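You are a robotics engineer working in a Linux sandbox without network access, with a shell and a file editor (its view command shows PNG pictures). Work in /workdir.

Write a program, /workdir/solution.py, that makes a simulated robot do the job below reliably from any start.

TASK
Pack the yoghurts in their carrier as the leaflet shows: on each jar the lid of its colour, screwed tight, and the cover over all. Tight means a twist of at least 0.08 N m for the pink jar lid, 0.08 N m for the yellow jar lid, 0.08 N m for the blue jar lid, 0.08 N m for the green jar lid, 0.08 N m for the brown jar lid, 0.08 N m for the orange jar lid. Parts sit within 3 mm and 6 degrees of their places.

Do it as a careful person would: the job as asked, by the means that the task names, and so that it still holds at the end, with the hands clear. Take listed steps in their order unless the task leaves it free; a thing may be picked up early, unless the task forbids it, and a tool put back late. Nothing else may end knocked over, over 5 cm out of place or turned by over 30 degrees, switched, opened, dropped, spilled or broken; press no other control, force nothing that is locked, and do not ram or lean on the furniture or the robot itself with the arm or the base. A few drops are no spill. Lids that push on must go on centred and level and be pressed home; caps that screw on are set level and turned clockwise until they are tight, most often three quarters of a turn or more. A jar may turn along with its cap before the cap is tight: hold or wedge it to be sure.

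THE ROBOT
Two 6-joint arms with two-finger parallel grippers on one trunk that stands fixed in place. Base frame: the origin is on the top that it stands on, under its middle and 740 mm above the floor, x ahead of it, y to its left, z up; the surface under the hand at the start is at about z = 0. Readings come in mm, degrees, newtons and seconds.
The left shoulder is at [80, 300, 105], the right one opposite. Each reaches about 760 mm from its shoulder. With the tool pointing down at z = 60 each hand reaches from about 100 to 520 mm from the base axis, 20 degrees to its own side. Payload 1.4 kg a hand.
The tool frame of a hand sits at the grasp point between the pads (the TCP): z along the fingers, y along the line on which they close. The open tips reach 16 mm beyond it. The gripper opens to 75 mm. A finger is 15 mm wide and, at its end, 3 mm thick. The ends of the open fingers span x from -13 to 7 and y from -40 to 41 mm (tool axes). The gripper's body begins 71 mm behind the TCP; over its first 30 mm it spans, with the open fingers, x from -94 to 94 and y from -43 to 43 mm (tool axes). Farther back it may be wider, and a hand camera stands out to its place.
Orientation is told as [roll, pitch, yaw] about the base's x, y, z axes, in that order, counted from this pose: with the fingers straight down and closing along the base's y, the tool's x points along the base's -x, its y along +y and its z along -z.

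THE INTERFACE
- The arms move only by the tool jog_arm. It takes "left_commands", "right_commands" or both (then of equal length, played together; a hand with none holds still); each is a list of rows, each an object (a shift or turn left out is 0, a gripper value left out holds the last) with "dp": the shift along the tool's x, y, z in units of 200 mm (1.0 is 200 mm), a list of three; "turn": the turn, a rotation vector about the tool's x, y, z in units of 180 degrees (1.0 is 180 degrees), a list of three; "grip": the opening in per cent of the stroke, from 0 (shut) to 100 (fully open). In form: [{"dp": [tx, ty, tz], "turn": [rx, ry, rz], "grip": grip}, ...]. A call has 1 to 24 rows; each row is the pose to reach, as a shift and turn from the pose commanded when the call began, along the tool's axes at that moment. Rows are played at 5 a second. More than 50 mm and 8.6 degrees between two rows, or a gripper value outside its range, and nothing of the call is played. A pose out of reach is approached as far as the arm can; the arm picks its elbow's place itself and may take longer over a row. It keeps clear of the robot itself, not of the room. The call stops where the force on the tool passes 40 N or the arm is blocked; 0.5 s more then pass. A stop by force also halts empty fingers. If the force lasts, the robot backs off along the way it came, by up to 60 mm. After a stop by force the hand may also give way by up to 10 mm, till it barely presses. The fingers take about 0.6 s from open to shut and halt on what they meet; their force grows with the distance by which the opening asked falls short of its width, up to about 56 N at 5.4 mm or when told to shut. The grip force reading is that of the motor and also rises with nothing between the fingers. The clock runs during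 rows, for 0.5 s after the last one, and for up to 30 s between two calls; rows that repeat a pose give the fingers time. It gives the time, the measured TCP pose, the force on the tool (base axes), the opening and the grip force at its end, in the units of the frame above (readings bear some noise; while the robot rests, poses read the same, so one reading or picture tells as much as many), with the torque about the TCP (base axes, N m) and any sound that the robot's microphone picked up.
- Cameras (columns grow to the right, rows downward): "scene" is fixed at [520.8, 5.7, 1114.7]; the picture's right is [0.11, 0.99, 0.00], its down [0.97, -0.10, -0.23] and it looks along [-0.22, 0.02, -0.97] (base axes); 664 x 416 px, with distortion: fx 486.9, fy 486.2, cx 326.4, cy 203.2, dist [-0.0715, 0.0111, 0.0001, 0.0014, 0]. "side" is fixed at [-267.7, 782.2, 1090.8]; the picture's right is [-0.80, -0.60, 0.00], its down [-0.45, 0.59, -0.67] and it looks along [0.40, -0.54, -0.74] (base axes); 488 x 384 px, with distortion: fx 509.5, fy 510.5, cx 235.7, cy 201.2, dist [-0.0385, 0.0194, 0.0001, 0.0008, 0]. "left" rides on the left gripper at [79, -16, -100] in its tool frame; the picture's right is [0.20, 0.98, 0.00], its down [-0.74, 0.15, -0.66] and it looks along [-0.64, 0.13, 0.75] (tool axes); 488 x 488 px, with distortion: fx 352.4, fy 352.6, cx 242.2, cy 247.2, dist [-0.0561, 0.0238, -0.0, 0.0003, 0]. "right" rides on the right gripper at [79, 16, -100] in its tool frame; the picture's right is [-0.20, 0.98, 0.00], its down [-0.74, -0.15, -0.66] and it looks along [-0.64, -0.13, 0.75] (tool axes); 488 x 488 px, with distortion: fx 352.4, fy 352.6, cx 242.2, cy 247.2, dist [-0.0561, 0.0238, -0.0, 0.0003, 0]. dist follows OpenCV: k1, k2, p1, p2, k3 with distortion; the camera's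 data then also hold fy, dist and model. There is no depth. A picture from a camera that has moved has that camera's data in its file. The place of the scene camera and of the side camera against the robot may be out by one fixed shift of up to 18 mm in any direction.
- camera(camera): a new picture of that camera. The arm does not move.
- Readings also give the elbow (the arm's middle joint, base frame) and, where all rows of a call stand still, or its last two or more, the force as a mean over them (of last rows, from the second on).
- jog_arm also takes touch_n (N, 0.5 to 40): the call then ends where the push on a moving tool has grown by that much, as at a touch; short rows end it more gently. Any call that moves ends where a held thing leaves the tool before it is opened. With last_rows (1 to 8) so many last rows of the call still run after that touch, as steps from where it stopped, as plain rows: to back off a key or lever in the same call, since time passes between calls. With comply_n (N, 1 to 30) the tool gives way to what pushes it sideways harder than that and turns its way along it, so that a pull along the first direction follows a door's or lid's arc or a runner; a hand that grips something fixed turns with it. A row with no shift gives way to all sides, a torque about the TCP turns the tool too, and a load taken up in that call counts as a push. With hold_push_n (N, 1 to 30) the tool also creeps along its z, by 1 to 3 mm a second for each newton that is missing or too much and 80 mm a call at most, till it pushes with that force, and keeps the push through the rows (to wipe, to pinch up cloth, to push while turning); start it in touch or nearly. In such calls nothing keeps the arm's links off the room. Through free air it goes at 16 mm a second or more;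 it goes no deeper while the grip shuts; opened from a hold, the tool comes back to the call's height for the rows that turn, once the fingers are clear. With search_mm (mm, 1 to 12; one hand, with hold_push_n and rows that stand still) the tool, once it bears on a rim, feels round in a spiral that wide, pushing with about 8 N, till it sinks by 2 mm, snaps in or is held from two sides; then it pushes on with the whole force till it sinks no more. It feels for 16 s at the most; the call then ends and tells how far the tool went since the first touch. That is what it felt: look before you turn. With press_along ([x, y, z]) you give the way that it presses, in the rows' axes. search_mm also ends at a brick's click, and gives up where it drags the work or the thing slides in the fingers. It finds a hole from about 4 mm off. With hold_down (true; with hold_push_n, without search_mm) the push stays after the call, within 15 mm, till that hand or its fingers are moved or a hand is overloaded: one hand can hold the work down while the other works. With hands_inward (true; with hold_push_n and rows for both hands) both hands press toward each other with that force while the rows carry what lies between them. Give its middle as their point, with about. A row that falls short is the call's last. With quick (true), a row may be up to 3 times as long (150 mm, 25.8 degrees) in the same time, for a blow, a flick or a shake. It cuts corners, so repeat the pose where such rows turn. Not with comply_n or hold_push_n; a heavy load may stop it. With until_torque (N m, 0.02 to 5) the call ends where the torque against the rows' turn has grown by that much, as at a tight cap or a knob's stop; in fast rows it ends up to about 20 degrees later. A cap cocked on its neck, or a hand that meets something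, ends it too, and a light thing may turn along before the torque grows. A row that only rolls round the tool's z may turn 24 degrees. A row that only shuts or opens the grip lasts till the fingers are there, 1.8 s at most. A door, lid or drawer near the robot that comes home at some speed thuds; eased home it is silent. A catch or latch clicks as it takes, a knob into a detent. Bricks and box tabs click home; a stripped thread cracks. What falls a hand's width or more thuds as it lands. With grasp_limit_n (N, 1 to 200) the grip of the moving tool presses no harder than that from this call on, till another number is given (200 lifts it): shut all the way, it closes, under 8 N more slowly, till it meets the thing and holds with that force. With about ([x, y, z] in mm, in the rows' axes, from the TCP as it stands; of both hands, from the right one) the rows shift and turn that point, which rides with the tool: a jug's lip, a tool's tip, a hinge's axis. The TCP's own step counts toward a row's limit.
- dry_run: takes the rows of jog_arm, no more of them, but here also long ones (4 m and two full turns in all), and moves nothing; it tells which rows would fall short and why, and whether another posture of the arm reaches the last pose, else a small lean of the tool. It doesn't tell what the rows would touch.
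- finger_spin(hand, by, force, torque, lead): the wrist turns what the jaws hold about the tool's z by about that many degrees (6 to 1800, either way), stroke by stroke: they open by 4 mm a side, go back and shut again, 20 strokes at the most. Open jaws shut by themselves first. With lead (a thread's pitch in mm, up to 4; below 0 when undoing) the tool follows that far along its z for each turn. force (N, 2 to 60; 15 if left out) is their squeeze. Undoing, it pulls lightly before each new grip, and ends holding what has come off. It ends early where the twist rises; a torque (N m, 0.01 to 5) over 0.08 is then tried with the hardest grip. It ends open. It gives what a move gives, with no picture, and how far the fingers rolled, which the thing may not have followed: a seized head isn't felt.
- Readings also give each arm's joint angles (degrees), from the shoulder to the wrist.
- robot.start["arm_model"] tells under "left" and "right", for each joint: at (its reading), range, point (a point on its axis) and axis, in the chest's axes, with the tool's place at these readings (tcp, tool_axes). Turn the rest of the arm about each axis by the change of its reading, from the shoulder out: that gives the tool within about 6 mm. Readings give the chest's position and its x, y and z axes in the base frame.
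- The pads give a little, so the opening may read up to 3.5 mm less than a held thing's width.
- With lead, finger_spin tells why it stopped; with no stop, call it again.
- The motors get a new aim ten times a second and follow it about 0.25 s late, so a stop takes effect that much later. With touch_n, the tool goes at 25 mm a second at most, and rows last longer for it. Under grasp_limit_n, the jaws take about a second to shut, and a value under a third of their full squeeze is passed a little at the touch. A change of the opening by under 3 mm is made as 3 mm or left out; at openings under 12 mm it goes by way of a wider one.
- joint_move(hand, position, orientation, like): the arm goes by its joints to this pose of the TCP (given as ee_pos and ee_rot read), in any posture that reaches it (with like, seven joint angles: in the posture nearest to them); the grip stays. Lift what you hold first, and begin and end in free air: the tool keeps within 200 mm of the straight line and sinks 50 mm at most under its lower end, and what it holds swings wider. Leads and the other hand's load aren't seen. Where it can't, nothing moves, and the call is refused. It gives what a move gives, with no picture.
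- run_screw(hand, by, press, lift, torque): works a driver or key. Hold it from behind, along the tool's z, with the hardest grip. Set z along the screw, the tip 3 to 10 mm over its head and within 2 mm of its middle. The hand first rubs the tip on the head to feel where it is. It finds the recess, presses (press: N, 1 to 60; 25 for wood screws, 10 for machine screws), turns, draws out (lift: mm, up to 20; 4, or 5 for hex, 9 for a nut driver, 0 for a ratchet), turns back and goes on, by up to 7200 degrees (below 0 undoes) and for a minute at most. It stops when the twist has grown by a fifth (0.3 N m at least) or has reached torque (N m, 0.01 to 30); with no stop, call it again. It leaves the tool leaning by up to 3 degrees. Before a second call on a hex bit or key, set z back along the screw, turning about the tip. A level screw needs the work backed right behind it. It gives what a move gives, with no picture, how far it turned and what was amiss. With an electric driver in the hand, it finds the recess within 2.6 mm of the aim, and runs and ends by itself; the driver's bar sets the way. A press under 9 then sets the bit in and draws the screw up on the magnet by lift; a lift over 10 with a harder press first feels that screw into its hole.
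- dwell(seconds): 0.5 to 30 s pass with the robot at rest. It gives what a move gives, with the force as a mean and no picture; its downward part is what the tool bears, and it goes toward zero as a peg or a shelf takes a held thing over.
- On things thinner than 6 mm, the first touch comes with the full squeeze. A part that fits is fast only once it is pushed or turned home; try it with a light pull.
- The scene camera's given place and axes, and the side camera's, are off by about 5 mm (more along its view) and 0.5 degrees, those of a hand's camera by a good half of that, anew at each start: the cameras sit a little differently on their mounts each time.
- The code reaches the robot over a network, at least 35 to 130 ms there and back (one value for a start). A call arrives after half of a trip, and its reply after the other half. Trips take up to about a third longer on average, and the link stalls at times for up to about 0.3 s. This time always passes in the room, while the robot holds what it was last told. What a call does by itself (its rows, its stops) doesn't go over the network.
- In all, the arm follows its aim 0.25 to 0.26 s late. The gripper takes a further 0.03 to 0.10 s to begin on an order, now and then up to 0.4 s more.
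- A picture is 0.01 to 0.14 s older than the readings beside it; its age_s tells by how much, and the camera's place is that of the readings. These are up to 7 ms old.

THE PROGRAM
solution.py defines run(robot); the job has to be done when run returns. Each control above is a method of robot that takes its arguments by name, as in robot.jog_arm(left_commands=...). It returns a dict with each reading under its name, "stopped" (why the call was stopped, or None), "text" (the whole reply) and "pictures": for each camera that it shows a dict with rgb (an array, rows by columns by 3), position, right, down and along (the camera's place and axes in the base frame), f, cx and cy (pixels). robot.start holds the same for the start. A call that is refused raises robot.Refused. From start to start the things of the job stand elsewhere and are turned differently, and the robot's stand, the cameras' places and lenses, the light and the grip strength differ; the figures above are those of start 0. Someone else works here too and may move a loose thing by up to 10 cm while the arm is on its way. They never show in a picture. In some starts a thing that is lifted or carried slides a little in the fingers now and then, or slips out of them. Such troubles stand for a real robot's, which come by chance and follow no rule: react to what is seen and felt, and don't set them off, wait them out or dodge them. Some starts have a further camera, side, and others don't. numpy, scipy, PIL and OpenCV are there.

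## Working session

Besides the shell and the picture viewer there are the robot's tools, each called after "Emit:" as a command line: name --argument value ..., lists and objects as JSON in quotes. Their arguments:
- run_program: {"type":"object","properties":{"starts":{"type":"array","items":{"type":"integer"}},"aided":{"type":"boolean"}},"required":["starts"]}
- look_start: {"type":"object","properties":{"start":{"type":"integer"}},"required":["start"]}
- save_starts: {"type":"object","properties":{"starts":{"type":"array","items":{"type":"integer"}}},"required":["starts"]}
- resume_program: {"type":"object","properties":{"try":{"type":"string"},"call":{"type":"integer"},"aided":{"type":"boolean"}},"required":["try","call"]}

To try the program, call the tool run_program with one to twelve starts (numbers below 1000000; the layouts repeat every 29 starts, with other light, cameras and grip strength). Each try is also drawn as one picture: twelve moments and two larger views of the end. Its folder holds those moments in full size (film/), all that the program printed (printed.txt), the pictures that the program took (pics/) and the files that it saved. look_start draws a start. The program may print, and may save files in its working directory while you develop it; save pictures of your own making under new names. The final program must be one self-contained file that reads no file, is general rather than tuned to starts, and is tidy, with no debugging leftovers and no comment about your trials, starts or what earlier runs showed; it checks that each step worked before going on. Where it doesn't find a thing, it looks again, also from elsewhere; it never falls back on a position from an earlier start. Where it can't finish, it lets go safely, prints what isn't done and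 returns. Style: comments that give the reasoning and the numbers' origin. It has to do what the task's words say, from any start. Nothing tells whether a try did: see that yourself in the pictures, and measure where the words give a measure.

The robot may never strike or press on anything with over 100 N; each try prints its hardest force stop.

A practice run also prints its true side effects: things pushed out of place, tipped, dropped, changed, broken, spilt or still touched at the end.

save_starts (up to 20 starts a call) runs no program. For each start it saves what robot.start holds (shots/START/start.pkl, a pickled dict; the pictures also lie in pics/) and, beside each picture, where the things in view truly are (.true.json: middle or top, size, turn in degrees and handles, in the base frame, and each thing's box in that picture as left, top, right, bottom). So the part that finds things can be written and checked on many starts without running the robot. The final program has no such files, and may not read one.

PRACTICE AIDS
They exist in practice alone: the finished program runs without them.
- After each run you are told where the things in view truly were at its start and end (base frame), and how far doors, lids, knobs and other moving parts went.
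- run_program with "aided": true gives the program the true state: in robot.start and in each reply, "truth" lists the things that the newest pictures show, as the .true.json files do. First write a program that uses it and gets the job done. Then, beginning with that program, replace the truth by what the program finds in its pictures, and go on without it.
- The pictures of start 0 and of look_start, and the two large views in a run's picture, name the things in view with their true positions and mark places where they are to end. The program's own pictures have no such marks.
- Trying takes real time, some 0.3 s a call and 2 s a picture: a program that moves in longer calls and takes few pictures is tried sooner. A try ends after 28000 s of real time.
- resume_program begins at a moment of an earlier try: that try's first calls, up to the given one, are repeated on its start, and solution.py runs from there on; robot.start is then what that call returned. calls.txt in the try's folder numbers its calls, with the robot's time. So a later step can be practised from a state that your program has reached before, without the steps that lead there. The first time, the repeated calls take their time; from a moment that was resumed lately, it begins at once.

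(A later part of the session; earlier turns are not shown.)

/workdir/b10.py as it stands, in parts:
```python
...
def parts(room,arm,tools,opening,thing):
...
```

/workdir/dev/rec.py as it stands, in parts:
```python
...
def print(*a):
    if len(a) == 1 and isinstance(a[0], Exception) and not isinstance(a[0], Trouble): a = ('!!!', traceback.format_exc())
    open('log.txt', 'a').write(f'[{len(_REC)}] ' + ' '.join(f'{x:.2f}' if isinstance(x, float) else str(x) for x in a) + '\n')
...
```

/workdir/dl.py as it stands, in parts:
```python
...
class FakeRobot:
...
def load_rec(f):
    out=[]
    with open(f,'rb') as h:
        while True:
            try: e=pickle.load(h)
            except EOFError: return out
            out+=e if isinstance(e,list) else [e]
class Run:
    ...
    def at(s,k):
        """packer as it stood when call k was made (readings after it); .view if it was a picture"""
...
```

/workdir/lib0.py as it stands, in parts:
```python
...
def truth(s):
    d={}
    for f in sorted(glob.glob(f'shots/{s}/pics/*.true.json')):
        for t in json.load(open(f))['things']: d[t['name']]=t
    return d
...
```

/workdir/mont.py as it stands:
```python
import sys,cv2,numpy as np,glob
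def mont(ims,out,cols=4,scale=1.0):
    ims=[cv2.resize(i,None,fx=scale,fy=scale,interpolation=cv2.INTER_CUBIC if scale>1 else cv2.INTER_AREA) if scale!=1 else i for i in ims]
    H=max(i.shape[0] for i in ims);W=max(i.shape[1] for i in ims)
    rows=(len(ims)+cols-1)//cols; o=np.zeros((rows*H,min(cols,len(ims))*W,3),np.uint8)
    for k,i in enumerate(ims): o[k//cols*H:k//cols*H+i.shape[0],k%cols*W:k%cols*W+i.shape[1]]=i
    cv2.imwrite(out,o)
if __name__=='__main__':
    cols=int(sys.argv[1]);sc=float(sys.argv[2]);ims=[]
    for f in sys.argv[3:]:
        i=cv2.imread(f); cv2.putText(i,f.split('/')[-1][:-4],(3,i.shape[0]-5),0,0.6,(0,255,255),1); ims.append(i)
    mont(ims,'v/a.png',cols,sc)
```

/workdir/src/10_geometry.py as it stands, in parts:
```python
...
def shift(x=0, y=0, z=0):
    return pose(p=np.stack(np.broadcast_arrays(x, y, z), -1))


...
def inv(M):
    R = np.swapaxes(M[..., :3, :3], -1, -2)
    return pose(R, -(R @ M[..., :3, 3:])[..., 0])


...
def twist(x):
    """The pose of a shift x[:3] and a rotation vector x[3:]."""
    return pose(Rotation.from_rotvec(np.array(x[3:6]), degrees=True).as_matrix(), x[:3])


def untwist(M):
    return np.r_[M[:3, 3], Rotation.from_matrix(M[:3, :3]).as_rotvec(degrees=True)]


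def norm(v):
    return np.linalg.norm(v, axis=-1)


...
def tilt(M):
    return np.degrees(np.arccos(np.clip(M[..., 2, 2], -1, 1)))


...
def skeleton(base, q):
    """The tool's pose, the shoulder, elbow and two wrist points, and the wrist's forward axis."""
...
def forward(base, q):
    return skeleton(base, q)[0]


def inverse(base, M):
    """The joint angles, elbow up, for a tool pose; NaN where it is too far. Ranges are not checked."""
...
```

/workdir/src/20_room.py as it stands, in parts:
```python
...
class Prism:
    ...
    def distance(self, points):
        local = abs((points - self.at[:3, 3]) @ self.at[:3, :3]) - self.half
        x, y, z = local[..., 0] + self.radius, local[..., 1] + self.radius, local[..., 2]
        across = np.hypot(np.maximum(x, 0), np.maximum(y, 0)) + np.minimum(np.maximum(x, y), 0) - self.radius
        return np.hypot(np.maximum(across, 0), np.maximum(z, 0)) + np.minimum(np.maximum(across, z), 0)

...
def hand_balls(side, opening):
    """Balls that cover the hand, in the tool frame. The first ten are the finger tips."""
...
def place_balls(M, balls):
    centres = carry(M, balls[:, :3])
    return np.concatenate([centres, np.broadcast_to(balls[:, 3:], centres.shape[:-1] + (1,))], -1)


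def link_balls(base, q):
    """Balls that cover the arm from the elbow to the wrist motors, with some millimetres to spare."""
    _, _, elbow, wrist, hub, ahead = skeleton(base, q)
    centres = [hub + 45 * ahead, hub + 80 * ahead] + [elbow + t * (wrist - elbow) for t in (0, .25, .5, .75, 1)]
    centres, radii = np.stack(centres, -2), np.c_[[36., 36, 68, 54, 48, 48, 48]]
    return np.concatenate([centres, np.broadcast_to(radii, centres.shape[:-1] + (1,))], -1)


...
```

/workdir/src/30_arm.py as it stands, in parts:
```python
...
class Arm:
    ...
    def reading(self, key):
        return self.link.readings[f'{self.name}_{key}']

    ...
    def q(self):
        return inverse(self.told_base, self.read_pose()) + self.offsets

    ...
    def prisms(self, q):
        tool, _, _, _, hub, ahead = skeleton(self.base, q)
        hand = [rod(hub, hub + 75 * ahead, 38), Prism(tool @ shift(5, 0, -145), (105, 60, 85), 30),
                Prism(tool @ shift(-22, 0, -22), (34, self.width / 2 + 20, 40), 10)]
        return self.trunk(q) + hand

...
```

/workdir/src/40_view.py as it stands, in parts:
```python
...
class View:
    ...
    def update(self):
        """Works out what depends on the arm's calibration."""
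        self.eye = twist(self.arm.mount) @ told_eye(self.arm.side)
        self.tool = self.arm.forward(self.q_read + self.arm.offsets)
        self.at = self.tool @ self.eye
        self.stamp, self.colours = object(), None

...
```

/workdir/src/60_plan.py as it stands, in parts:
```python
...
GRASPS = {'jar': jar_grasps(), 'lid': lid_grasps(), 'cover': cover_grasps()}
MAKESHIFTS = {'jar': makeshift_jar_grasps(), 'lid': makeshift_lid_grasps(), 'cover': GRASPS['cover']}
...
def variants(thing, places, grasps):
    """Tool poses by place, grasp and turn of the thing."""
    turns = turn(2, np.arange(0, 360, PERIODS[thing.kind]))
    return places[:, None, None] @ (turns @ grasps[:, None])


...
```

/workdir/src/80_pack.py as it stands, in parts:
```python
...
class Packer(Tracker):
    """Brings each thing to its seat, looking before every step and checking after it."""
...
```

View /workdir/m223.png

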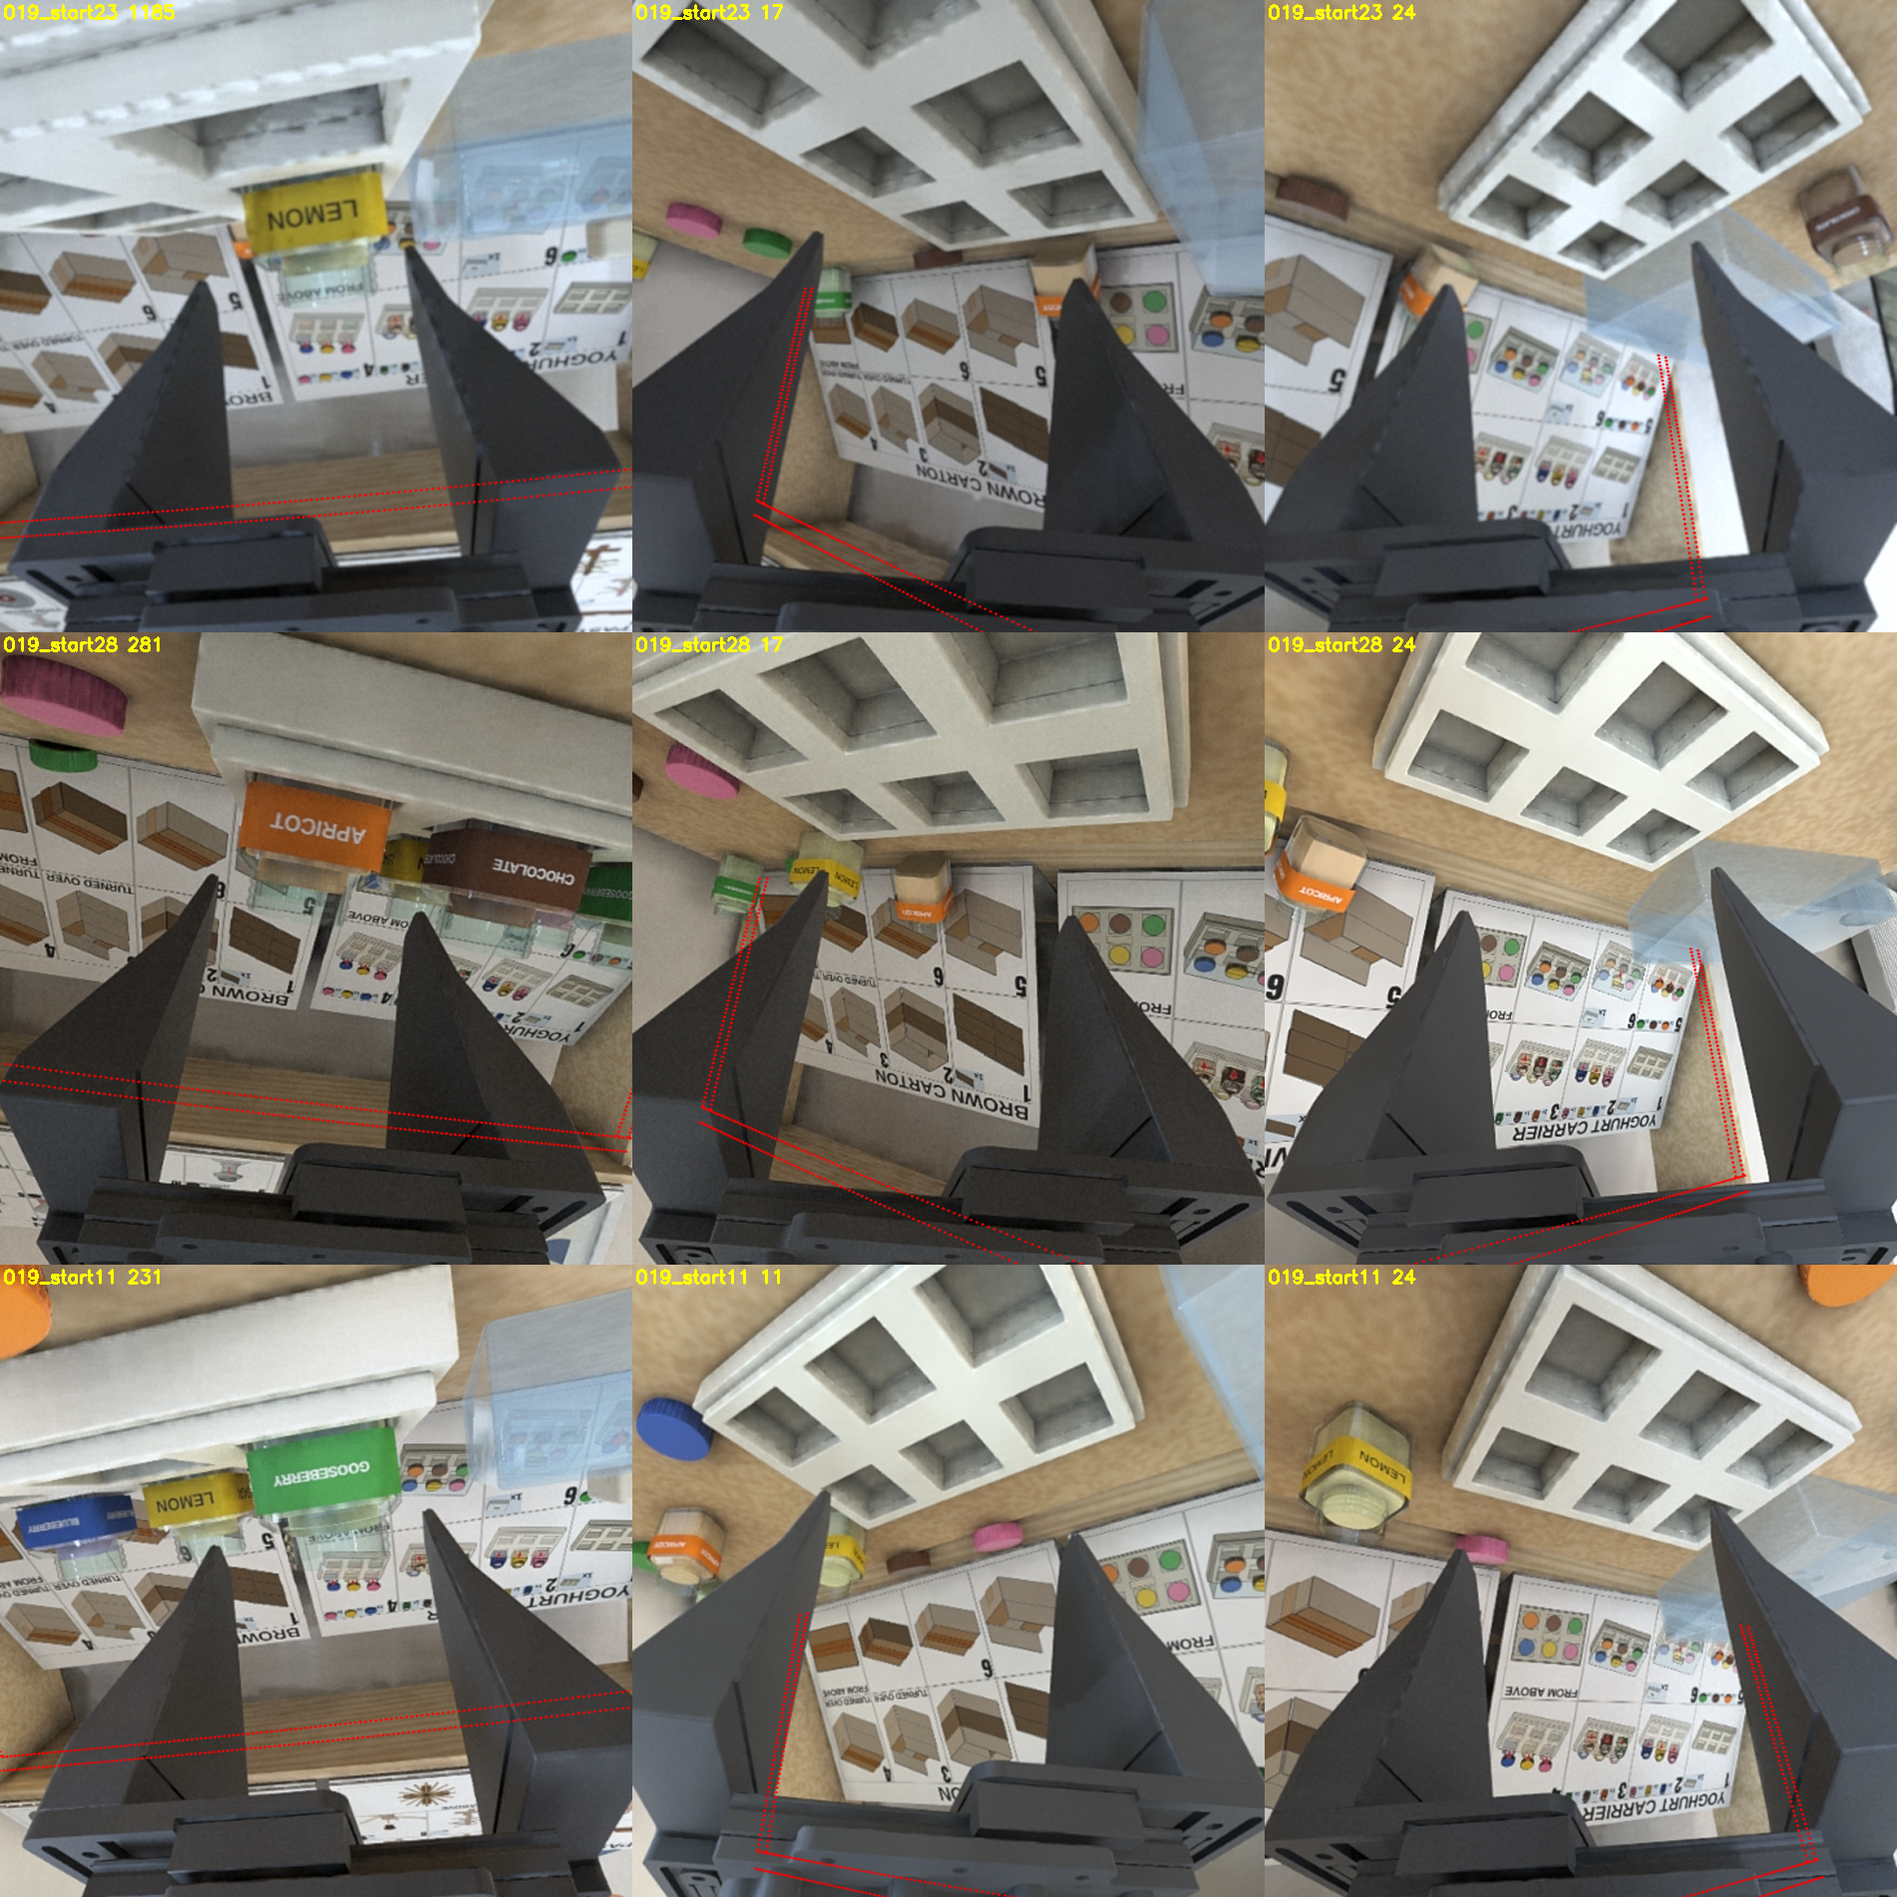

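```bash
cd /workdir && cat > b30.py <<'E'
from dl import *
for d in sorted(glob.glob('runs/01[569]_*')):
    if not os.path.exists(d+'/rec.pkl'): continue
    rec=load_rec(d+'/rec.pkl'); p=Packer(FakeRobot(rec[0]['reply'])); a=p.arms[1]; out=[]
    for k,e in enumerate(rec):
        if 'reply' not in e or 'state' not in e or e['state']['room'][0] is None: continue
        p.link.readings.update(e['reply']); a.__dict__.update(e['state']['arms']['right']); a.held=None
        T,sh,el,wr,hub,ah=skeleton(a.base,a.q); B=place_balls(T,hand_balls(-1,a.width)); j=np.argmin(B[:,1]-B[:,3])
        yaw=np.radians(abs(a.q[0]))
        out.append((k,B[j,1]-B[j,3],j,B[j,0],B[j,2],el[1]-50*np.cos(yaw)-38*np.sin(yaw),el[0],'leant' in e['reply'].get('text','')))
    o=np.array(out,float); w=e['state']['room'][1][1,3]
    i,j=o[:,1].argmin(),o[:,5].argmin()
    print(d[5:],'wall',round(w),'hand',o[i,:5].round(),'elbow',o[j,[0,5,6,7]].round())
E
python3 b30.py
```

```text
015_start1 wall -434 hand [  90. -408.   53.  332.  271.] elbow [  82. -381.   10.    0.]
015_start10 wall -433 hand [ 102. -393.   38.  252.  201.] elbow [  99. -410.   29.    0.]
015_start11 wall -437 hand [  87. -408.    2.  440.  163.] elbow [ 122. -412.   25.    0.]
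015_start13 wall -435 hand [  86. -391.    2.  447.  144.] elbow [ 119. -410.   21.    0.]
015_start14 wall -432 hand [ 267. -416.   40.  244.  277.] elbow [ 256. -402.   41.    0.]
015_start2 wall -433 hand [  76. -402.   30.  396.  215.] elbow [  84. -404.  -11.    0.]
015_start4 wall -436 hand [  89. -360.   36.  142.  264.] elbow [ 109. -398.   10.    0.]
015_start7 wall -436 hand [  90. -378.   38.  365.  221.] elbow [ 127. -410.   24.    0.]
015_start8 wall -437 hand [  77. -377.   36.  492.  170.] elbow [  82. -376. -146.    0.]
015_start9 wall -434 hand [ 215. -364.   30.  195.  297.] elbow [  84. -358.   68.    0.]
016_start11 wall -449 hand [ 174. -439.    3.  448.   49.] elbow [ 190. -378.  169.    0.]
016_start14 wall -447 hand [ 168. -440.   53.  415.  155.] elbow [ 514. -419.   35.    0.]
016_start15 wall -448 hand [ 727. -433.   40.  413.  139.] elbow [ 517. -380.   16.    0.]
016_start19 wall -446 hand [ 277. -428.   36.  423.  144.] elbow [ 680. -402.  -34.    0.]
016_start2 wall -447 hand [ 445. -430.   40.  253.  145.] elbow [ 492. -403.   27.    0.]
016_start25 wall -446 hand [ 280. -430.    0.  447.   48.] elbow [ 747. -410.   16.    0.]
016_start28 wall -448 hand [ 545. -428.   53.   68.  232.] elbow [ 655. -422.  -35.    0.]
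016_start4 wall -451 hand [ 534. -443.   53.  136.  235.] elbow [ 780. -405.    3.    0.]
019_start11 wall -454 hand [ 183. -439.   30.  454.  135.] elbow [ 201. -409.   39.    0.]
019_start17 wall -451 hand [ 259. -439.    3.  446.   58.] elbow [ 193. -399.  -49.    0.]
019_start2 wall -448 hand [ 427. -429.   40.  253.  145.] elbow [ 378. -424.    7.    0.]
019_start23 wall -504 hand [1167. -492.   31.  363.  139.] elbow [ 398. -471.  -63.    0.]
019_start27 wall -444 hand [ 372. -414.   53.  417.  182.] elbow [ 230. -417.   -7.    0.]
019_start28 wall -450 hand [ 559. -426.   53.   64.  231.] elbow [ 376. -440.  -36.    1.]
019_start3 wall -445 hand [ 581. -434.   40.  365.  156.] elbow [ 471. -405.  -44.    0.]
019_start5 wall -450 hand [ 440. -439.   40.  380.  160.] elbow [ 535. -425.  -30.    0.]
```

```bash
cd /workdir && grep -h "other arm" runs/*/log.txt | cut -c1-250 | sort | uniq -c | sort -rn | head -20; cat > b31.py <<'E'
from dl import *
r=Run('019_start27')
for k in (466,477,488,499,513,527):
    e=r.rec[k]
    if 'other arm' not in str(e['reply'].get('stopped')): print(k,'-',e['control']); continue
    p=r.at(k); a,o=p.arms
    rows=e['kw']['left_commands']; aim=e['state']['arms']['left']['aim']
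    q=inverse(a.told_base,np.array([aim@twist(np.r_[np.array(x['dp'])*200,np.array(x['turn'])*180]) for x in rows]))
    print(k,e['reply']['stopped'],len(rows))
    o.base,o.offsets=o.told_base,0*o.offsets
    for qq in q:
        B=np.r_[link_balls(a.told_base,qq),place_balls(forward(a.told_base,qq),hand_balls(1,66))]
        G=np.array([pr.distance(B[:,:3])-B[:,3] for pr in o.prisms(o.q)]); i,j=np.unravel_index(G.argmin(),G.shape)
        print('   ',qq.round(),G.min().round(),'prism',i,'ball',j)
E
python3 b31.py; grep -v "locate ->\|look_at_work\|sink\|stroke\|set_down\|^   " runs/019_start27/log.txt | sed -n 20,90p | cut -c1-200
```

```text
      1 [527] !! left hand out of reach, approached as far as the arm can: row 2 (row 2: the arm would meet the other arm; short by 4.0 mm and 1.0 degrees)
      1 [515] !! left hand out of reach, approached as far as the arm can: row 2 (row 2: the arm would meet the other arm; short by 3.0 mm and 0.0 degrees)
      1 [502] !! left hand out of reach, approached as far as the arm can: row 2 (row 2: the arm would meet the other arm; short by 4.0 mm and 0.0 degrees)
      1 [490] !! left hand out of reach, approached as far as the arm can: row 2 (row 2: the arm would meet the other arm; short by 5.0 mm and 1.0 degrees)
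      1 [478] !! left hand out of reach, approached as far as the arm can: row 2 (row 2: the arm would meet the other arm; short by 3.0 mm and 0.0 degrees)
      1 [467] !! left hand out of reach, approached as far as the arm can: row 2 (row 2: the arm would meet the other arm; short by 4.0 mm and 0.0 degrees)
466 - jog_arm
477 - jog_arm
488 - jog_arm
499 - jog_arm
513 - jog_arm
527 - jog_arm
[195] take -> w 49.9 pitch -16 h 18 grip [ 3.6  0.  17.9] green jar [ 445. -302.   86.] tilt 3 err [-1. -3. -5.] truetilt 2
[208] pack -> True true off seat [-0.9  0.9  0.5] yaw 1 tilt 0
[208] pack ==== brown jar real 675 cpu 80 mem 308
[214] take right pitch -90 h 4 askew 0
[222] the way to the brown jar is not free
[229] take right pitch -90 h 4 askew 0
[236] the way to the brown jar is not free
[243] take right pitch 105 h 2 askew 15
[254] take -> w 50.9 pitch 105 h 2 grip [-3.3 -0.2  6.3] brown jar [150. 105.  67.] tilt 90 err [-1.  0.  4.] truetilt 91
[255] !! stopped stopped in row 4 (right hand): the held thing left the tool; the commanded pose is now the measured one
[255] the right arm was stopped: stopped in row 4 (right hand): the held thing left the tool; the commanded pose is now the measured one
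[264] find ['brown jar']
[280] take left pitch 90 h 4 askew 0
[291] take -> w 49.9 pitch 90 h 4 grip [-4.   0.3  0.6] brown jar [144. 134.  76.] tilt 89 err [-2.  0.  2.] truetilt 90
[305] make_room brown jar
[308] there is no way to take the brown jar
[314] take left pitch -60 h 16 askew 0
[325] take -> w 49.9 pitch -58 h 14 grip [12.2  0.   6.1] brown jar [271. 281.  81.] tilt 89 err [-2. -1.  3.] truetilt 89
[339] the brown jar is not seen in its pocket
[344] pack -> True true off seat [ 0.2 -0.8  0.5] yaw 1 tilt 0
[344] pack ==== orange jar real 1006 cpu 103 mem 308
[347] take right pitch -30 h 16 askew 0
[358] take -> w 49.9 pitch -30 h 17 grip [ 8.6  0.1 14.3] orange jar [470. -97.  81.] tilt 3 err [ 0. -2. -2.] truetilt 3
[372] pack -> True true off seat [-1.3  0.   0.5] yaw 0 tilt 0
[372] pack ==== pink lid real 1098 cpu 106 mem 308
[374] take right pitch -40 h 11 askew 0
[387] take -> w 47.3 pitch -39 h 9 grip [-0.6  0.5 11.7] pink lid [ 549. -246.   65.] tilt 26 err [ 0. -1. -3.] truetilt 26
[415] pack -> True true off seat [0.3 0.2 0. ] yaw 41 tilt 0
[415] pack ==== yellow lid real 1278 cpu 109 mem 308
[419] take left pitch -10 h 11 askew 0
[429] take -> w 47.5 pitch -10 h 11 grip [-1.1  0.4 11.7] yellow lid [183.  26.  69.] tilt 21 err [-3.  1.  5.] truetilt 23
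[457] pack -> True true off seat [-1.4  0.   0. ] yaw -9 tilt 0
[457] pack ==== blue lid real 1454 cpu 113 mem 308
[460] take left pitch -40 h 11 askew 0
[467] !! left hand out of reach, approached as far as the arm can: row 2 (row 2: the arm would meet the other arm; short by 4.0 mm and 0.0 degrees)
[467] the left arm was stopped: a row fell short
[471] take left pitch -40 h 11 askew 0
[478] !! left hand out of reach, approached as far as the arm can: row 2 (row 2: the arm would meet the other arm; short by 3.0 mm and 0.0 degrees)
[478] the left arm was stopped: a row fell short
[482] take left pitch -40 h 11 askew 0
[490] !! left hand out of reach, approached as far as the arm can: row 2 (row 2: the arm would meet the other arm; short by 5.0 mm and 1.0 degrees)
[490] the left arm was stopped: a row fell short
[494] take left pitch -40 h 11 askew 0
[502] !! left hand out of reach, approached as far as the arm can: row 2 (row 2: the arm would meet the other arm; short by 4.0 mm and 0.0 degrees)
[502] the left arm was stopped: a row fell short
[506] take left pitch -40 h 11 askew 0
[515] !! left hand out of reach, approached as far as the arm can: row 2 (row 2: the arm would meet the other arm; short by 3.0 mm and 0.0 degrees)
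[515] the left arm was stopped: a row fell short
[519] take left pitch -40 h 11 askew 0
[527] !! left hand out of reach, approached as far as the arm can: row 2 (row 2: the arm would meet the other arm; short by 4.0 mm and 1.0 degrees)
[527] the left arm was stopped: a row fell short
[531] take left pitch -40 h 11 askew 0
[543] take -> w 47.9 pitch -41 h 10 grip [ 1.7 -0.  12.1] blue lid [ 192. -195.   62.] tilt 22 err [-5. -1.  9.] truetilt 24
[570] pack -> True true off seat [ 0.9 -0.9  0. ] yaw 13 tilt 0
[570] pack ==== green lid real 1632 cpu 124 mem 308
[574] take right pitch -40 h 11 askew 0
[585] take -> w 47.3 pitch -39 h 9 grip [-1.1  0.3 12. ] green lid [ 552. -319.   56.] tilt 22 err [-0. -0. -4.] truetilt 22
[612] pack -> True true off seat [0.1 0.8 0. ] yaw 11 tilt 0
[612] pack ==== brown lid real 1718 cpu 127 mem 308
[615] take right pitch -30 h 12 askew 0
[619] the brown lid is not where it was
[626] take right pitch -30 h 12 askew 0
[630] the brown lid is not where it was
[637] take right pitch -30 h 12 askew 0
[649] take -> w 47.9 pitch -30 h 9 grip [ 0.2 -0.4 10.7] brown lid [ 365. -212.   64.] tilt 2 err [-1. -3. -2.] truetilt 1
[681] pack -> True true off seat [-0.6  0.4  0. ] yaw -20 tilt 0
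[681] pack ==== orange lid real 1866 cpu 134 mem 308
[687] take left pitch -30 h 12 askew 0
[697] take -> w 47.5 pitch -30 h 9 grip [2.6 0.2 9.5] orange lid [ 272. -150.   72.] tilt 2 err [-5. -1.  7.] truetilt 0
[730] pack -> True true off seat [0.9 0.6 0. ] yaw 25 tilt 0
[730] pack ==== cover real 1994 cpu 137 mem 308
```

```bash
cd /workdir && cat b10.py | head -40; grep -n "is not free\|met something" runs/019*/log.txt
```

```text
from dl import *
def parts(room,arm,tools,opening,thing):
    q=arm.solve(tools); sl=arm.slack(q); out={'slack':sl}
    tool,sh,el=skeleton(arm.base,np.nan_to_num(q))[:3]; placed=place_balls(tools,hand_balls(arm.side,opening))
    fl=gaps(placed,room.floors()); fl[:,TIPS]=2.5*(fl[:,TIPS]+3.2); out['floor']=fl.min(1)
    lb=link_balls(arm.base,np.nan_to_num(q))
    fx=room.fixtures()
    for n,pr in ('leaf',fx[:2]),('wall',fx[2:3]),('shelf',fx[3:]),('things',room.obstacles(arm,[thing])):
        out[n]=gaps(placed,pr).min(1); out[n+'L']=gaps(lb,pr).min(1)
    out['ped']=gaps(placed,arm.pedestal()).min(1)
    upper=unit(el-sh)[:,None]; off=placed[...,:3]-sh[:,None]; al=np.clip((off*upper).sum(-1,keepdims=True),0,UPPER_ARM)
    out['own']=(norm(off-al*upper)-placed[...,3]-np.interp(al[...,0],(0,60),(52,42))).min(1)
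    return q,out
if __name__=='__main__':
  r=Run('016_start2'); p=r.at(590); t=p.by['orange lid']; print(t.at[:3,3],p.room.board[:3,3],heading(p.room.board))
  for k in range(586,604):
    e=r.rec[k]; print(k,e['control'],e['tag'],e.get('reply',{}).get('text','')[:400].replace('\n',' | ') if e['control']=='dry_run' else '')
  for G in GRASPS['lid'],MAKESHIFTS['lid']:
   for arm in p.arms:
    T=variants(t,t.at[None],G.poses)[0]; sh=T.shape[:2]; T=T.reshape(-1,4,4)
    q,o=parts(p.room,arm,T,G.opening,t); worst=np.min(list(o.values()),0); worst[o['slack']<=0]=-99
    for k in np.argsort(-worst)[:6]:
        g,tn=np.unravel_index(k,sh); gr=G.poses[g]
        print(' ',arm.name,f'pitch {np.degrees(np.arctan2(gr[2,0],-gr[2,2])):.0f} h {gr[2,3]:.0f} turn {tn} toolz',T[k,:3,2],'q',q[k].round(),{a:round(b[k]) for a,b in o.items() if b[k]<8},'back',p.room.clearance(arm,arm.solve(T[k]@shift(z=[-25,-55])),G.opening,ignore=[t],grasping=True))
runs/019_start11/log.txt:90:[354] the right hand met something on its way
runs/019_start11/log.txt:93:[361] the right hand met something on its way
runs/019_start11/log.txt:113:[439] the left hand met something on its way
runs/019_start27/log.txt:59:[222] the way to the brown jar is not free
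runs/019_start27/log.txt:62:[236] the way to the brown jar is not free
runs/019_start3/log.txt:87:[332] the way to the yellow lid is not free
runs/019_start3/log.txt:90:[352] the way to the yellow lid is not free
runs/019_start3/log.txt:93:[366] the way to the yellow lid is not free
runs/019_start3/log.txt:96:[381] the way to the yellow lid is not free
runs/019_start3/log.txt:147:[582] the way to the brown lid is not free
runs/019_start5/log.txt:121:[417] the way to the green lid is not free
runs/019_start5/log.txt:124:[425] the way to the green lid is not free
runs/019_start5/log.txt:127:[433] the way to the green lid is not free
runs/019_start5/log.txt:130:[441] the way to the green lid is not free
runs/019_start5/log.txt:133:[449] the way to the green lid is not free
```

```bash
cd /workdir && cat > b32.py <<'E'
from b10 import *
def show(name,ks,tn):
    r=Run(name)
    for k in ks:
        p=r.at(k-1); e=r.rec[k-1]; h='left' if e['kw'].get('left_commands') else 'right'; arm=[a for a in p.arms if a.name==h][0]; t=p.by[tn]
        p2=r.at(k); t=p2.by[tn]; arm=[a for a in p2.arms if a.name==h][0]
        tool=arm.tool@shift(z=30)
        G=np.r_[variants(t,t.at[None],GRASPS[t.kind].poses)[0].reshape(-1,4,4),variants(t,t.at[None],MAKESHIFTS[t.kind].poses)[0].reshape(-1,4,4)]
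        d=norm(G[:,:3,3]-tool[:3,3])+60*norm((G[:,:3,:3]-tool[:3,:3]).reshape(-1,9)); T=G[d.argmin()]
        q,o=parts(p2.room,arm,T@shift(z=[0,-25]),GRASPS[t.kind].opening,t)
        tr=p2.truth.get(f'{t.colour} '+('jar lid' if t.kind=='lid' else 'yoghurt jar'))
        print(name,k,h,tn,t.at[:3,3],'tilt',tilt(t.at).round(),'true',tr['centre'],tr['tilt'],'q',q[0].round(),{a:b.round() for a,b in o.items() if b.min()<6},'d',d.min().round())
        j=max(i for i in range(k) if r.rec[i].get('tag','').endswith('fetch/take') and not r.rec[i-1].get('tag','').endswith('take'))
        t0=r.at(j).by[tn]; print('      planned with',t0.at[:3,3],tilt(t0.at).round(),'changed',untwist(inv(t0.at)@t.at).round(1))
show('019_start27',(222,236),'brown jar')
show('019_start3',(332,352,366,381),'yellow lid')
show('019_start3',(582,),'brown lid')
show('019_start5',(417,425,433,441,449),'green lid')
E
python3 b32.py; sed -n 70,125p runs/019_start11/log.txt | cut -c1-200
```

```text
019_start27 222 right brown jar [143.41 133.72  32.3 ] tilt 90.0 true [144.0, 130.0, 30.0] 90 q [ 87.   8. 132.  -3.   3.  93.] {} d 36.0
      planned with [138.91 129.73  34.45] 89.0 changed [ 4.2 -1.4 -4.6 -1.1  0.3 -0.3]
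019_start27 236 right brown jar [142.22 133.78  32.81] tilt 90.0 true [144.0, 130.0, 30.0] 90 q [ 87.   8. 132.  -4.   3.  93.] {} d 36.0
      planned with [138.74 129.69  34.83] 89.0 changed [-4.2  1.6 -3.5  1.3 -0.5 -0.6]
019_start3 332 right yellow lid [ 167.01 -235.6     8.45] tilt 1.0 true [171.0, -233.0, 8.0] 0 q [  8.  -7. 139.  57.   6. -39.] {'floor': array([-1., 29.])} d 46.0
      planned with [ 170.48 -235.37   11.94] 1.0 changed [ 3.5  0.3 -3.5 -0.4 -0.4  0. ]
019_start3 352 right yellow lid [ 166.52 -234.72    8.72] tilt 1.0 true [171.0, -233.0, 8.0] 0 q [  8.  -7. 139.  57.   6. -39.] {'floor': array([-0., 29.])} d 45.0
      planned with [ 169.65 -235.62   11.65] 1.0 changed [ 3.1 -0.8 -2.9 -0.4 -0.4  0. ]
019_start3 366 right yellow lid [ 166.6  -235.09    8.5 ] tilt 0.0 true [171.0, -233.0, 8.0] 0 q [  8.  -7. 139.  56.   6. -39.] {'floor': array([-0., 29.])} d 45.0
      planned with [ 169.44 -235.26   11.3 ] 1.0 changed [ 2.8 -0.1 -2.8 -0.3 -0.2 -0. ]
019_start3 381 right yellow lid [ 166.4  -234.87    8.94] tilt 1.0 true [171.0, -233.0, 8.0] 0 q [  8.  -7. 139.  57.   6. -39.] {'floor': array([ 0., 29.])} d 46.0
      planned with [ 169.51 -236.46   10.71] 1.0 changed [-3.1  1.5 -1.8 -0.1  0.3 -0. ]
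019_start3 582 right brown lid [ 334.26 -389.81   10.67] tilt 27.0 true [337.0, -387.0, 15.0] 18 q [-11.  12. 114.  52. -23. -84.] {'wall': array([-1.,  9.])} d 40.0
      planned with [ 333.78 -390.94   12.6 ] 16.0 changed [ 0.6  0.5 -2.2 10.1 -3.8 -0. ]
019_start5 417 right green lid [ 347.73 -395.11   14.33] tilt 16.0 true [350.0, -392.0, 15.0] 17 q [-11.  12. 114.  51. -24. -81.] {'wall': array([ 1., 11.])} d 43.0
      planned with [ 345.   -394.48   17.19] 16.0 changed [ 2.9 -1.2 -2.5  0.4 -0.6  0. ]
019_start5 425 right green lid [ 347.73 -393.97   15.34] tilt 17.0 true [350.0, -392.0, 15.0] 17 q [-11.  13. 114.  52. -23. -81.] {'wall': array([ 1., 11.])} d 42.0
      planned with [ 345.86 -393.45   17.2 ] 16.0 changed [ 2.  -0.9 -1.6  1.2 -0.5  0. ]
019_start5 433 right green lid [ 347.8  -394.2    15.44] tilt 17.0 true [350.0, -392.0, 15.0] 17 q [-11.  13. 114.  52. -24. -81.] {'wall': array([ 1., 11.])} d 43.0
      planned with [ 346.37 -393.33   16.56] 16.0 changed [ 1.5 -1.1 -0.8  0.8 -0.6  0. ]
019_start5 441 right green lid [ 347.16 -393.69   15.61] tilt 17.0 true [350.0, -392.0, 15.0] 17 q [-11.  12. 114.  52. -23. -81.] {'wall': array([ 0., 10.])} d 41.0
      planned with [ 345.94 -393.57   17.41] 16.0 changed [ 1.3 -0.5 -1.7  1.5 -0.6  0. ]
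019_start5 449 right green lid [ 347.74 -394.5    14.92] tilt 17.0 true [350.0, -392.0, 15.0] 17 q [-11.  13. 114.  52. -23. -81.] {'wall': array([ 0., 10.])} d 41.0
      planned with [ 345.66 -393.26   17.61] 15.0 changed [ 2.3 -1.8 -2.2  1.4 -0.8  0. ]
[287] there is no way to take the brown jar
[293] locate -> 2 views brown jar [249. 371.  36.] tilt 90 err [-2. -2. -1.] truetilt 90
[294] take left pitch -45 h 16 askew 0
[305] take -> w 49.9 pitch -45 h 16 grip [10.8 -0.6 11.6] brown jar [224. 391.  71.] tilt 90 err [-1. -1.  0.] truetilt 89
[308] look_at_work -> off seat [-27.1 -20.7  85.3] tilt 1.8 yaw -1.3 grip [10.5 -0.5 11.6] pitch -45 h 16 | true off seat [-27.  -21.   85.5] yaw -1 tilt 2
[314] look_at_work -> off seat [-0.2 -0.7 41.5] tilt 0.2 yaw 0.2 grip [10.6 -0.5 10.9] pitch -44 h 15 | true off seat [-1.  -1.  40.5] yaw 0 tilt 1
[315] sink -> at [-0.2 -0.7 17.2] tilt 0.2 yaw 0.3 F [-0.4, 1.7, -2.3]
[320] pack -> True true off seat [-0.   1.   0.5] yaw 0 tilt 0
[320] pack ==== orange jar real 1052 cpu 99 mem 301
[323] locate -> 1 views orange jar [ 370. -268.   50.] tilt 0 err [-2. -4. -0.] truetilt 0
[323] take right pitch 0 h 16 askew 0
[333] take -> w 49.9 pitch -0 h 15 grip [-2.   0.1 15. ] orange jar [ 370. -270.   98.] tilt 2 err [-3. -6.  0.] truetilt 1
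[335] track_held -> not seen
[335] look_at_work -> off seat [ 22.  -19.5  95.6] tilt 4.4 yaw 0.6 grip [-2.   0.1 15. ] pitch -0 h 15 | true off seat [ 23.  -19.   95.5] yaw 1 tilt 5
[340] look_at_work -> off seat [-0.7 -0.4 39.6] tilt 0.6 yaw -0.1 grip [-1.8  0.1 14.1] pitch 0 h 14 | true off seat [ 0.   1.  38.5] yaw 0 tilt 1
[341] sink -> at [ 0.5 -1.1 18.8] tilt 0.3 yaw 0.1 F [2.3, 3.3, -1.5]
[346] pack -> True true off seat [0.  1.  0.5] yaw 0 tilt 0
[346] pack ==== pink lid real 1144 cpu 103 mem 301
[348] locate -> 1 views pink lid [551. -25.  16.] tilt 20 err [-3. -4. -0.] truetilt 21
[348] take right pitch -40 h 11 askew 0
[354] the right hand met something on its way
[356] locate -> 1 views pink lid [553. -22.  13.] tilt 20 err [-1. -1. -3.] truetilt 21
[356] take right pitch -50 h 10 askew 0
[361] the right hand met something on its way
[364] locate -> 1 views pink lid [553. -23.  13.] tilt 21 err [-1. -2. -3.] truetilt 21
[364] take right pitch -50 h 10 askew 0
[376] take -> w 47.7 pitch -48 h 12 grip [ 4.9  0.6 11.9] pink lid [537. -48.  53.] tilt 17 err [-5. -5. -1.] truetilt 19
[376] set_down [252.5 220.   20. ] tilt 0
[389] locate -> 1 views pink lid [257. 228.  21.] tilt 0 err [-3. -2.  1.] truetilt 0
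[390] take left pitch -20 h 12 askew 0
[401] take -> w 47.7 pitch -21 h 12 grip [ 0.8 -0.5 12.3] pink lid [251. 216.  69.] tilt 1 err [-1. -3. -1.] truetilt 1
[403] look_at_work -> off seat [-1.1 -7.7 35.8] tilt 1.0 yaw -0.6 grip [ 1.4 -0.9 11.2] pitch -22 h 11 | true off seat [-2. -8. 35.] yaw -38 tilt 1
[408] look_at_work -> off seat [-1.  -1.6 21.4] tilt 0.2 yaw 0.2 grip [ 1.2 -0.9 11.4] pitch -22 h 11 | true off seat [-2. -2. 21.] yaw -38 tilt 1
[409] sink -> at [0.4 0.4 5.8] tilt 0.2 yaw -0.2 F [1.7, -0.6, 3.4]
[410]    stroke 16 turned 115.94 before 0.00  h 4.42 [-0.02, -0.1, 0.06] w 47.70
[415]    stroke 20 turned 145.85 before 115.94  h 3.00 [-0.02, -0.01, 0.04] w 47.40
[420]    stroke 21 turned 153.31 before 261.79  h -0.05 [0.05, 0.05, 0.05] w 47.40
[425]    stroke 13 turned 40.27 before 415.11 stopped in row 7 ( h 2.30 [0.0, -0.02, -0.04] w 47.40
[426]    stroke 7 turned 2.01 before 455.37 stopped in row 3 ( h 2.20 [0.02, -0.03, -0.04] w 47.70
[429] pack -> True true off seat [0. 1. 0.] yaw -40 tilt 0
[429] pack ==== yellow lid real 1423 cpu 113 mem 301
[432] locate -> 1 views yellow lid [155. -85.  11.] tilt 1 err [-2. -4.  3.] truetilt 0
[432] take left pitch -20 h 12 askew 0
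[439] the left hand met something on its way
[442] locate -> 1 views yellow lid [156. -86.  11.] tilt 1 err [-1. -5.  3.] truetilt 0
[442] take left pitch -20 h 12 askew 0
[453] take -> w 47.7 pitch -21 h 9 grip [ 0.5 -0.1  9.2] yellow lid [164. -73.  58.] tilt 0 err [ 0. -4.  4.] truetilt 1
[455] look_at_work -> off seat [-1.9 -7.5 36.1] tilt 1.3 yaw -30.5 grip [ 1.1 -0.8  8.7] pitch -21 h 9 | true off seat [-2. -7. 36.] yaw -24 tilt 2
[460] look_at_work -> off seat [-1.6  1.6 22.8] tilt 0.6 yaw -29.6 grip [ 1.2 -0.9  8.6] pitch -21 h 8 | true off seat [-1.  2. 23.] yaw -23 tilt 1
[461] sink -> at [ 1.2 -0.   5.1] tilt 0.6 yaw -29.9 F [0.3, -1.5, 2.6]
[462]    stroke 14 turned 101.11 before 0.00  h 3.94 [-0.02, -0.04, 0.06] w 47.70
[467]    stroke 17 turned 123.45 before 101.11  h 1.78 [-0.06, 0.0, 0.06] w 48.00
[472]    stroke 18 turned 130.78 before 224.56  h -0.67 [-0.03, -0.05, 0.05] w 47.70
[477]    stroke 18 turned 99.24 before 355.33 stopped in row 15  h -3.01 [-0.01, 0.01, -0.02] w 47.40
[478]    stroke 5 turned 2.07 before 454.58 stopped in row 3 ( h -3.01 [0.0, 0.06, -0.1] w 47.70
[481] pack -> True true off seat [0. 1. 0.] yaw -23 tilt 0
```

```bash
cd /workdir && cat > b33.py <<'E'
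from dl import *
r=Run('019_start11')
for k0,k1 in ((348,355),(357,362),(365,372),(433,440),(443,450)):
    for k in range(k0,k1):
        e=r.rec[k]; p=r.at(k)
        if e['control']!='jog_arm': print(k,e['control'],e['tag']); continue
        h='left' if e['kw'].get('left_commands') else 'right'; arm=[a for a in p.arms if a.name==h][0]
        a2=[a for a in r.at(k+1).arms if a.name==h][0]
        print(k,e['tag'],h,len(e['kw'][h+'_commands']),'tool',arm.tool[:3,3],'aim',a2.forward(a2.q_aim)[:3,3],'dq',(a2.q_aim-arm.q).round(1),'q',arm.q.round(),'F',arm.reading('ft_force'))
    print()
E
python3 b33.py
```

```text
348 /pack/fetch/take right 11 tool [533.47 -44.31  79.49] aim [535.12 -45.16  78.94] dq [-0.2  0.8 -1.4  0.7  0.2  0.3] q [27. 56. 34. 68.  9. -2.] F [-1.3, -0.8, -1.1]
349 camera /pack/fetch/take
350 /pack/fetch/take right 3 tool [544.71 -38.53  56.7 ] aim [544.01 -38.49  54.48] dq [-0.   0.1  0.3 -0.1  0.2  0. ] q [27. 61. 31. 67.  9. -2.] F [-5.8, -3.3, -2.3]
351 camera /pack/fetch/take
352 /pack/fetch/take right 2 tool [540.55 -37.28  51.2 ] aim [540.87 -37.52  50.51] dq [-0.1  1.  -1.8  1.1  0.1 -0.2] q [27. 61. 32. 67. 10. -2.] F [-10.1, -5.5, -1.9]
353 /pack/fetch/take right 2 tool [537.72 -40.39  46.01] aim [535.85 -40.82  41.75] dq [ 0.1  0.4  0.2  0.2 -0.1 -0.2] q [27. 62. 30. 69. 10. -2.] F [-3.6, -2.9, -1.3]
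354 /pack/fetch/locate right 10 tool [478.61 -28.5  132.4 ] aim [480.45 -28.15 129.79] dq [-0.1  1.  -1.3  0.6  0.  -0.1] q [ 37.  43.  45.  72. -19. -43.] F [3.6, 2.7, 2.1]

357 camera /pack/fetch/take
358 /pack/fetch/take right 3 tool [542.78 -48.96  49.8 ] aim [542.6  -47.7   43.82] dq [ 0.1  0.7  0.2 -0.5  0.2 -0.3] q [23. 44. 66. 39. 23. 10.] F [0.1, -0.4, 0.1]
359 camera /pack/fetch/take
360 /pack/fetch/take right 2 tool [540.15 -49.3   37.96] aim [540.44 -47.3   41.8 ] dq [ 0.2 -0.7  0.6 -0.9 -0.1 -0.1] q [23. 42. 73. 33. 22.  9.] F [4.7, 0.6, -0.3]
361 /pack/back_off right 6 tool [526.64 -71.6   70.66] aim [525.95 -73.48  73.16] dq [-0.2 -0.4  0.   0.4  0.2  0.3] q [21. 36. 76. 37. 23. 11.] F [3.2, 0.7, 0.3]

365 camera /pack/fetch/take
366 /pack/fetch/take right 3 tool [541.09 -48.78  50.14] aim [541.07 -49.3   45.58] dq [-0.1  0.7 -0.3  0.2  0.2 -0.1] q [23. 44. 67. 38. 22. 10.] F [6.8, 1.8, 0.5]
367 camera /pack/fetch/take
368 /pack/fetch/take right 2 tool [538.81 -50.22  40.39] aim [539.16 -49.89  44.26] dq [-0.1 -0.7  0.6 -0.7  0.2 -0.3] q [23. 42. 73. 33. 23.  9.] F [4.7, 1.0, 0.3]
369 /pack/fetch/take right 2 tool [538.19 -49.92  49.17] aim [539.4  -49.1   52.66] dq [-0.1 -0.3  0.1 -0.4  0.2 -0.4] q [23. 40. 74. 32. 23.  9.] F [2.6, 0.6, 0.7]
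370 /pack/fetch/take right 4 tool [548.67 -33.71  30.64] aim [550.26 -31.95  29.38] dq [ 0.1  0.6 -0.7  0.   0.  -0.1] q [24. 44. 71. 29. 22.  7.] F [-2.6, -1.1, 0.1]
371 /pack/fetch/take right 2 tool [550.56 -33.05  26.58] aim [550.5  -31.09  24.48] dq [ 0.3  0.5 -0.5  0.2 -0.2  0.2] q [24. 46. 70. 29. 22.  7.] F [-4.3, -1.8, -0.4]

433 camera /pack/fetch/take
434 /pack/fetch/take left 3 tool [169.18 -80.42  52.51] aim [167.64 -79.72  49.21] dq [-0.1  0.3  0.3 -0.3 -0.1  0.3] q [-73.  24.  89.  62. -20. -78.] F [1.8, -1.0, 1.7]
435 camera /pack/fetch/take
436 /pack/fetch/take left 2 tool [166.17 -76.68  46.98] aim [165.3  -77.01  48.49] dq [-0.2 -0.4  0.2 -0.3  0.2  0.2] q [-73.  24.  90.  61. -20. -77.] F [2.0, -1.9, 0.9]
437 /pack/fetch/take left 2 tool [166.37 -77.06  49.41] aim [165.95 -78.05  53.29] dq [-0.3 -0.7  0.  -0.2  0.5  0.1] q [-73.  24.  90.  61. -20. -77.] F [0.1, 0.9, -1.0]
438 /pack/fetch/take left 3 tool [158.35 -84.96  32.6 ] aim [157.52 -84.36  27.57] dq [-0.2  0.3  0.8 -0.9  0.2  0.3] q [-75.  24.  94.  56. -19. -76.] F [-0.6, 2.9, 0.2]
439 /pack/back_off left 6 tool [170.8  -75.36  71.12] aim [171.38 -76.36  74.8 ] dq [ 0.1 -0.5 -0.1 -0.  -0.2 -0.2] q [-72.  22.  87.  65. -19. -78.] F [-1.7, 0.8, -1.7]

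443 camera /pack/fetch/take
444 /pack/fetch/take left 3 tool [168.47 -76.45  50.2 ] aim [166.81 -77.3   47.08] dq [-0.1  0.6 -0.1 -0.1 -0.3  0.4] q [-73.  21.  94.  54. -18. -62.] F [-1.1, 4.2, -0.1]
445 camera /pack/fetch/take
446 /pack/fetch/take left 2 tool [164.06 -76.46  49.31] aim [162.33 -76.76  48.03] dq [-0.2  0.1  0.1 -0.2 -0.1  0.5] q [-73.  21.  94.  54. -18. -61.] F [-0.5, 1.1, -0.2]
447 /pack/fetch/take left 3 tool [155.23 -84.04  25.69] aim [154.81 -83.71  21.81] dq [-0.   0.3  0.4 -0.5 -0.1 -0.1] q [-75.  23.  98.  49. -18. -59.] F [-0.7, 4.8, -0.2]
448 /pack/fetch/take left 2 tool [156.51 -83.99  23.05] aim [156.17 -83.2   19.2 ] dq [-0.1  0.5  0.1 -0.1  0.1 -0.3] q [-75.  23.  98.  48. -18. -59.] F [-0.3, 0.1, 1.3]
449 /pack/fetch/take left 2 tool [155.93 -83.    21.11] aim [156.17 -83.2   19.2 ] dq [-0.   0.3  0.  -0.2  0.1 -0.1] q [-75.  23.  98.  48. -18. -59.] F [0.0, 0.1, 0.5]
```

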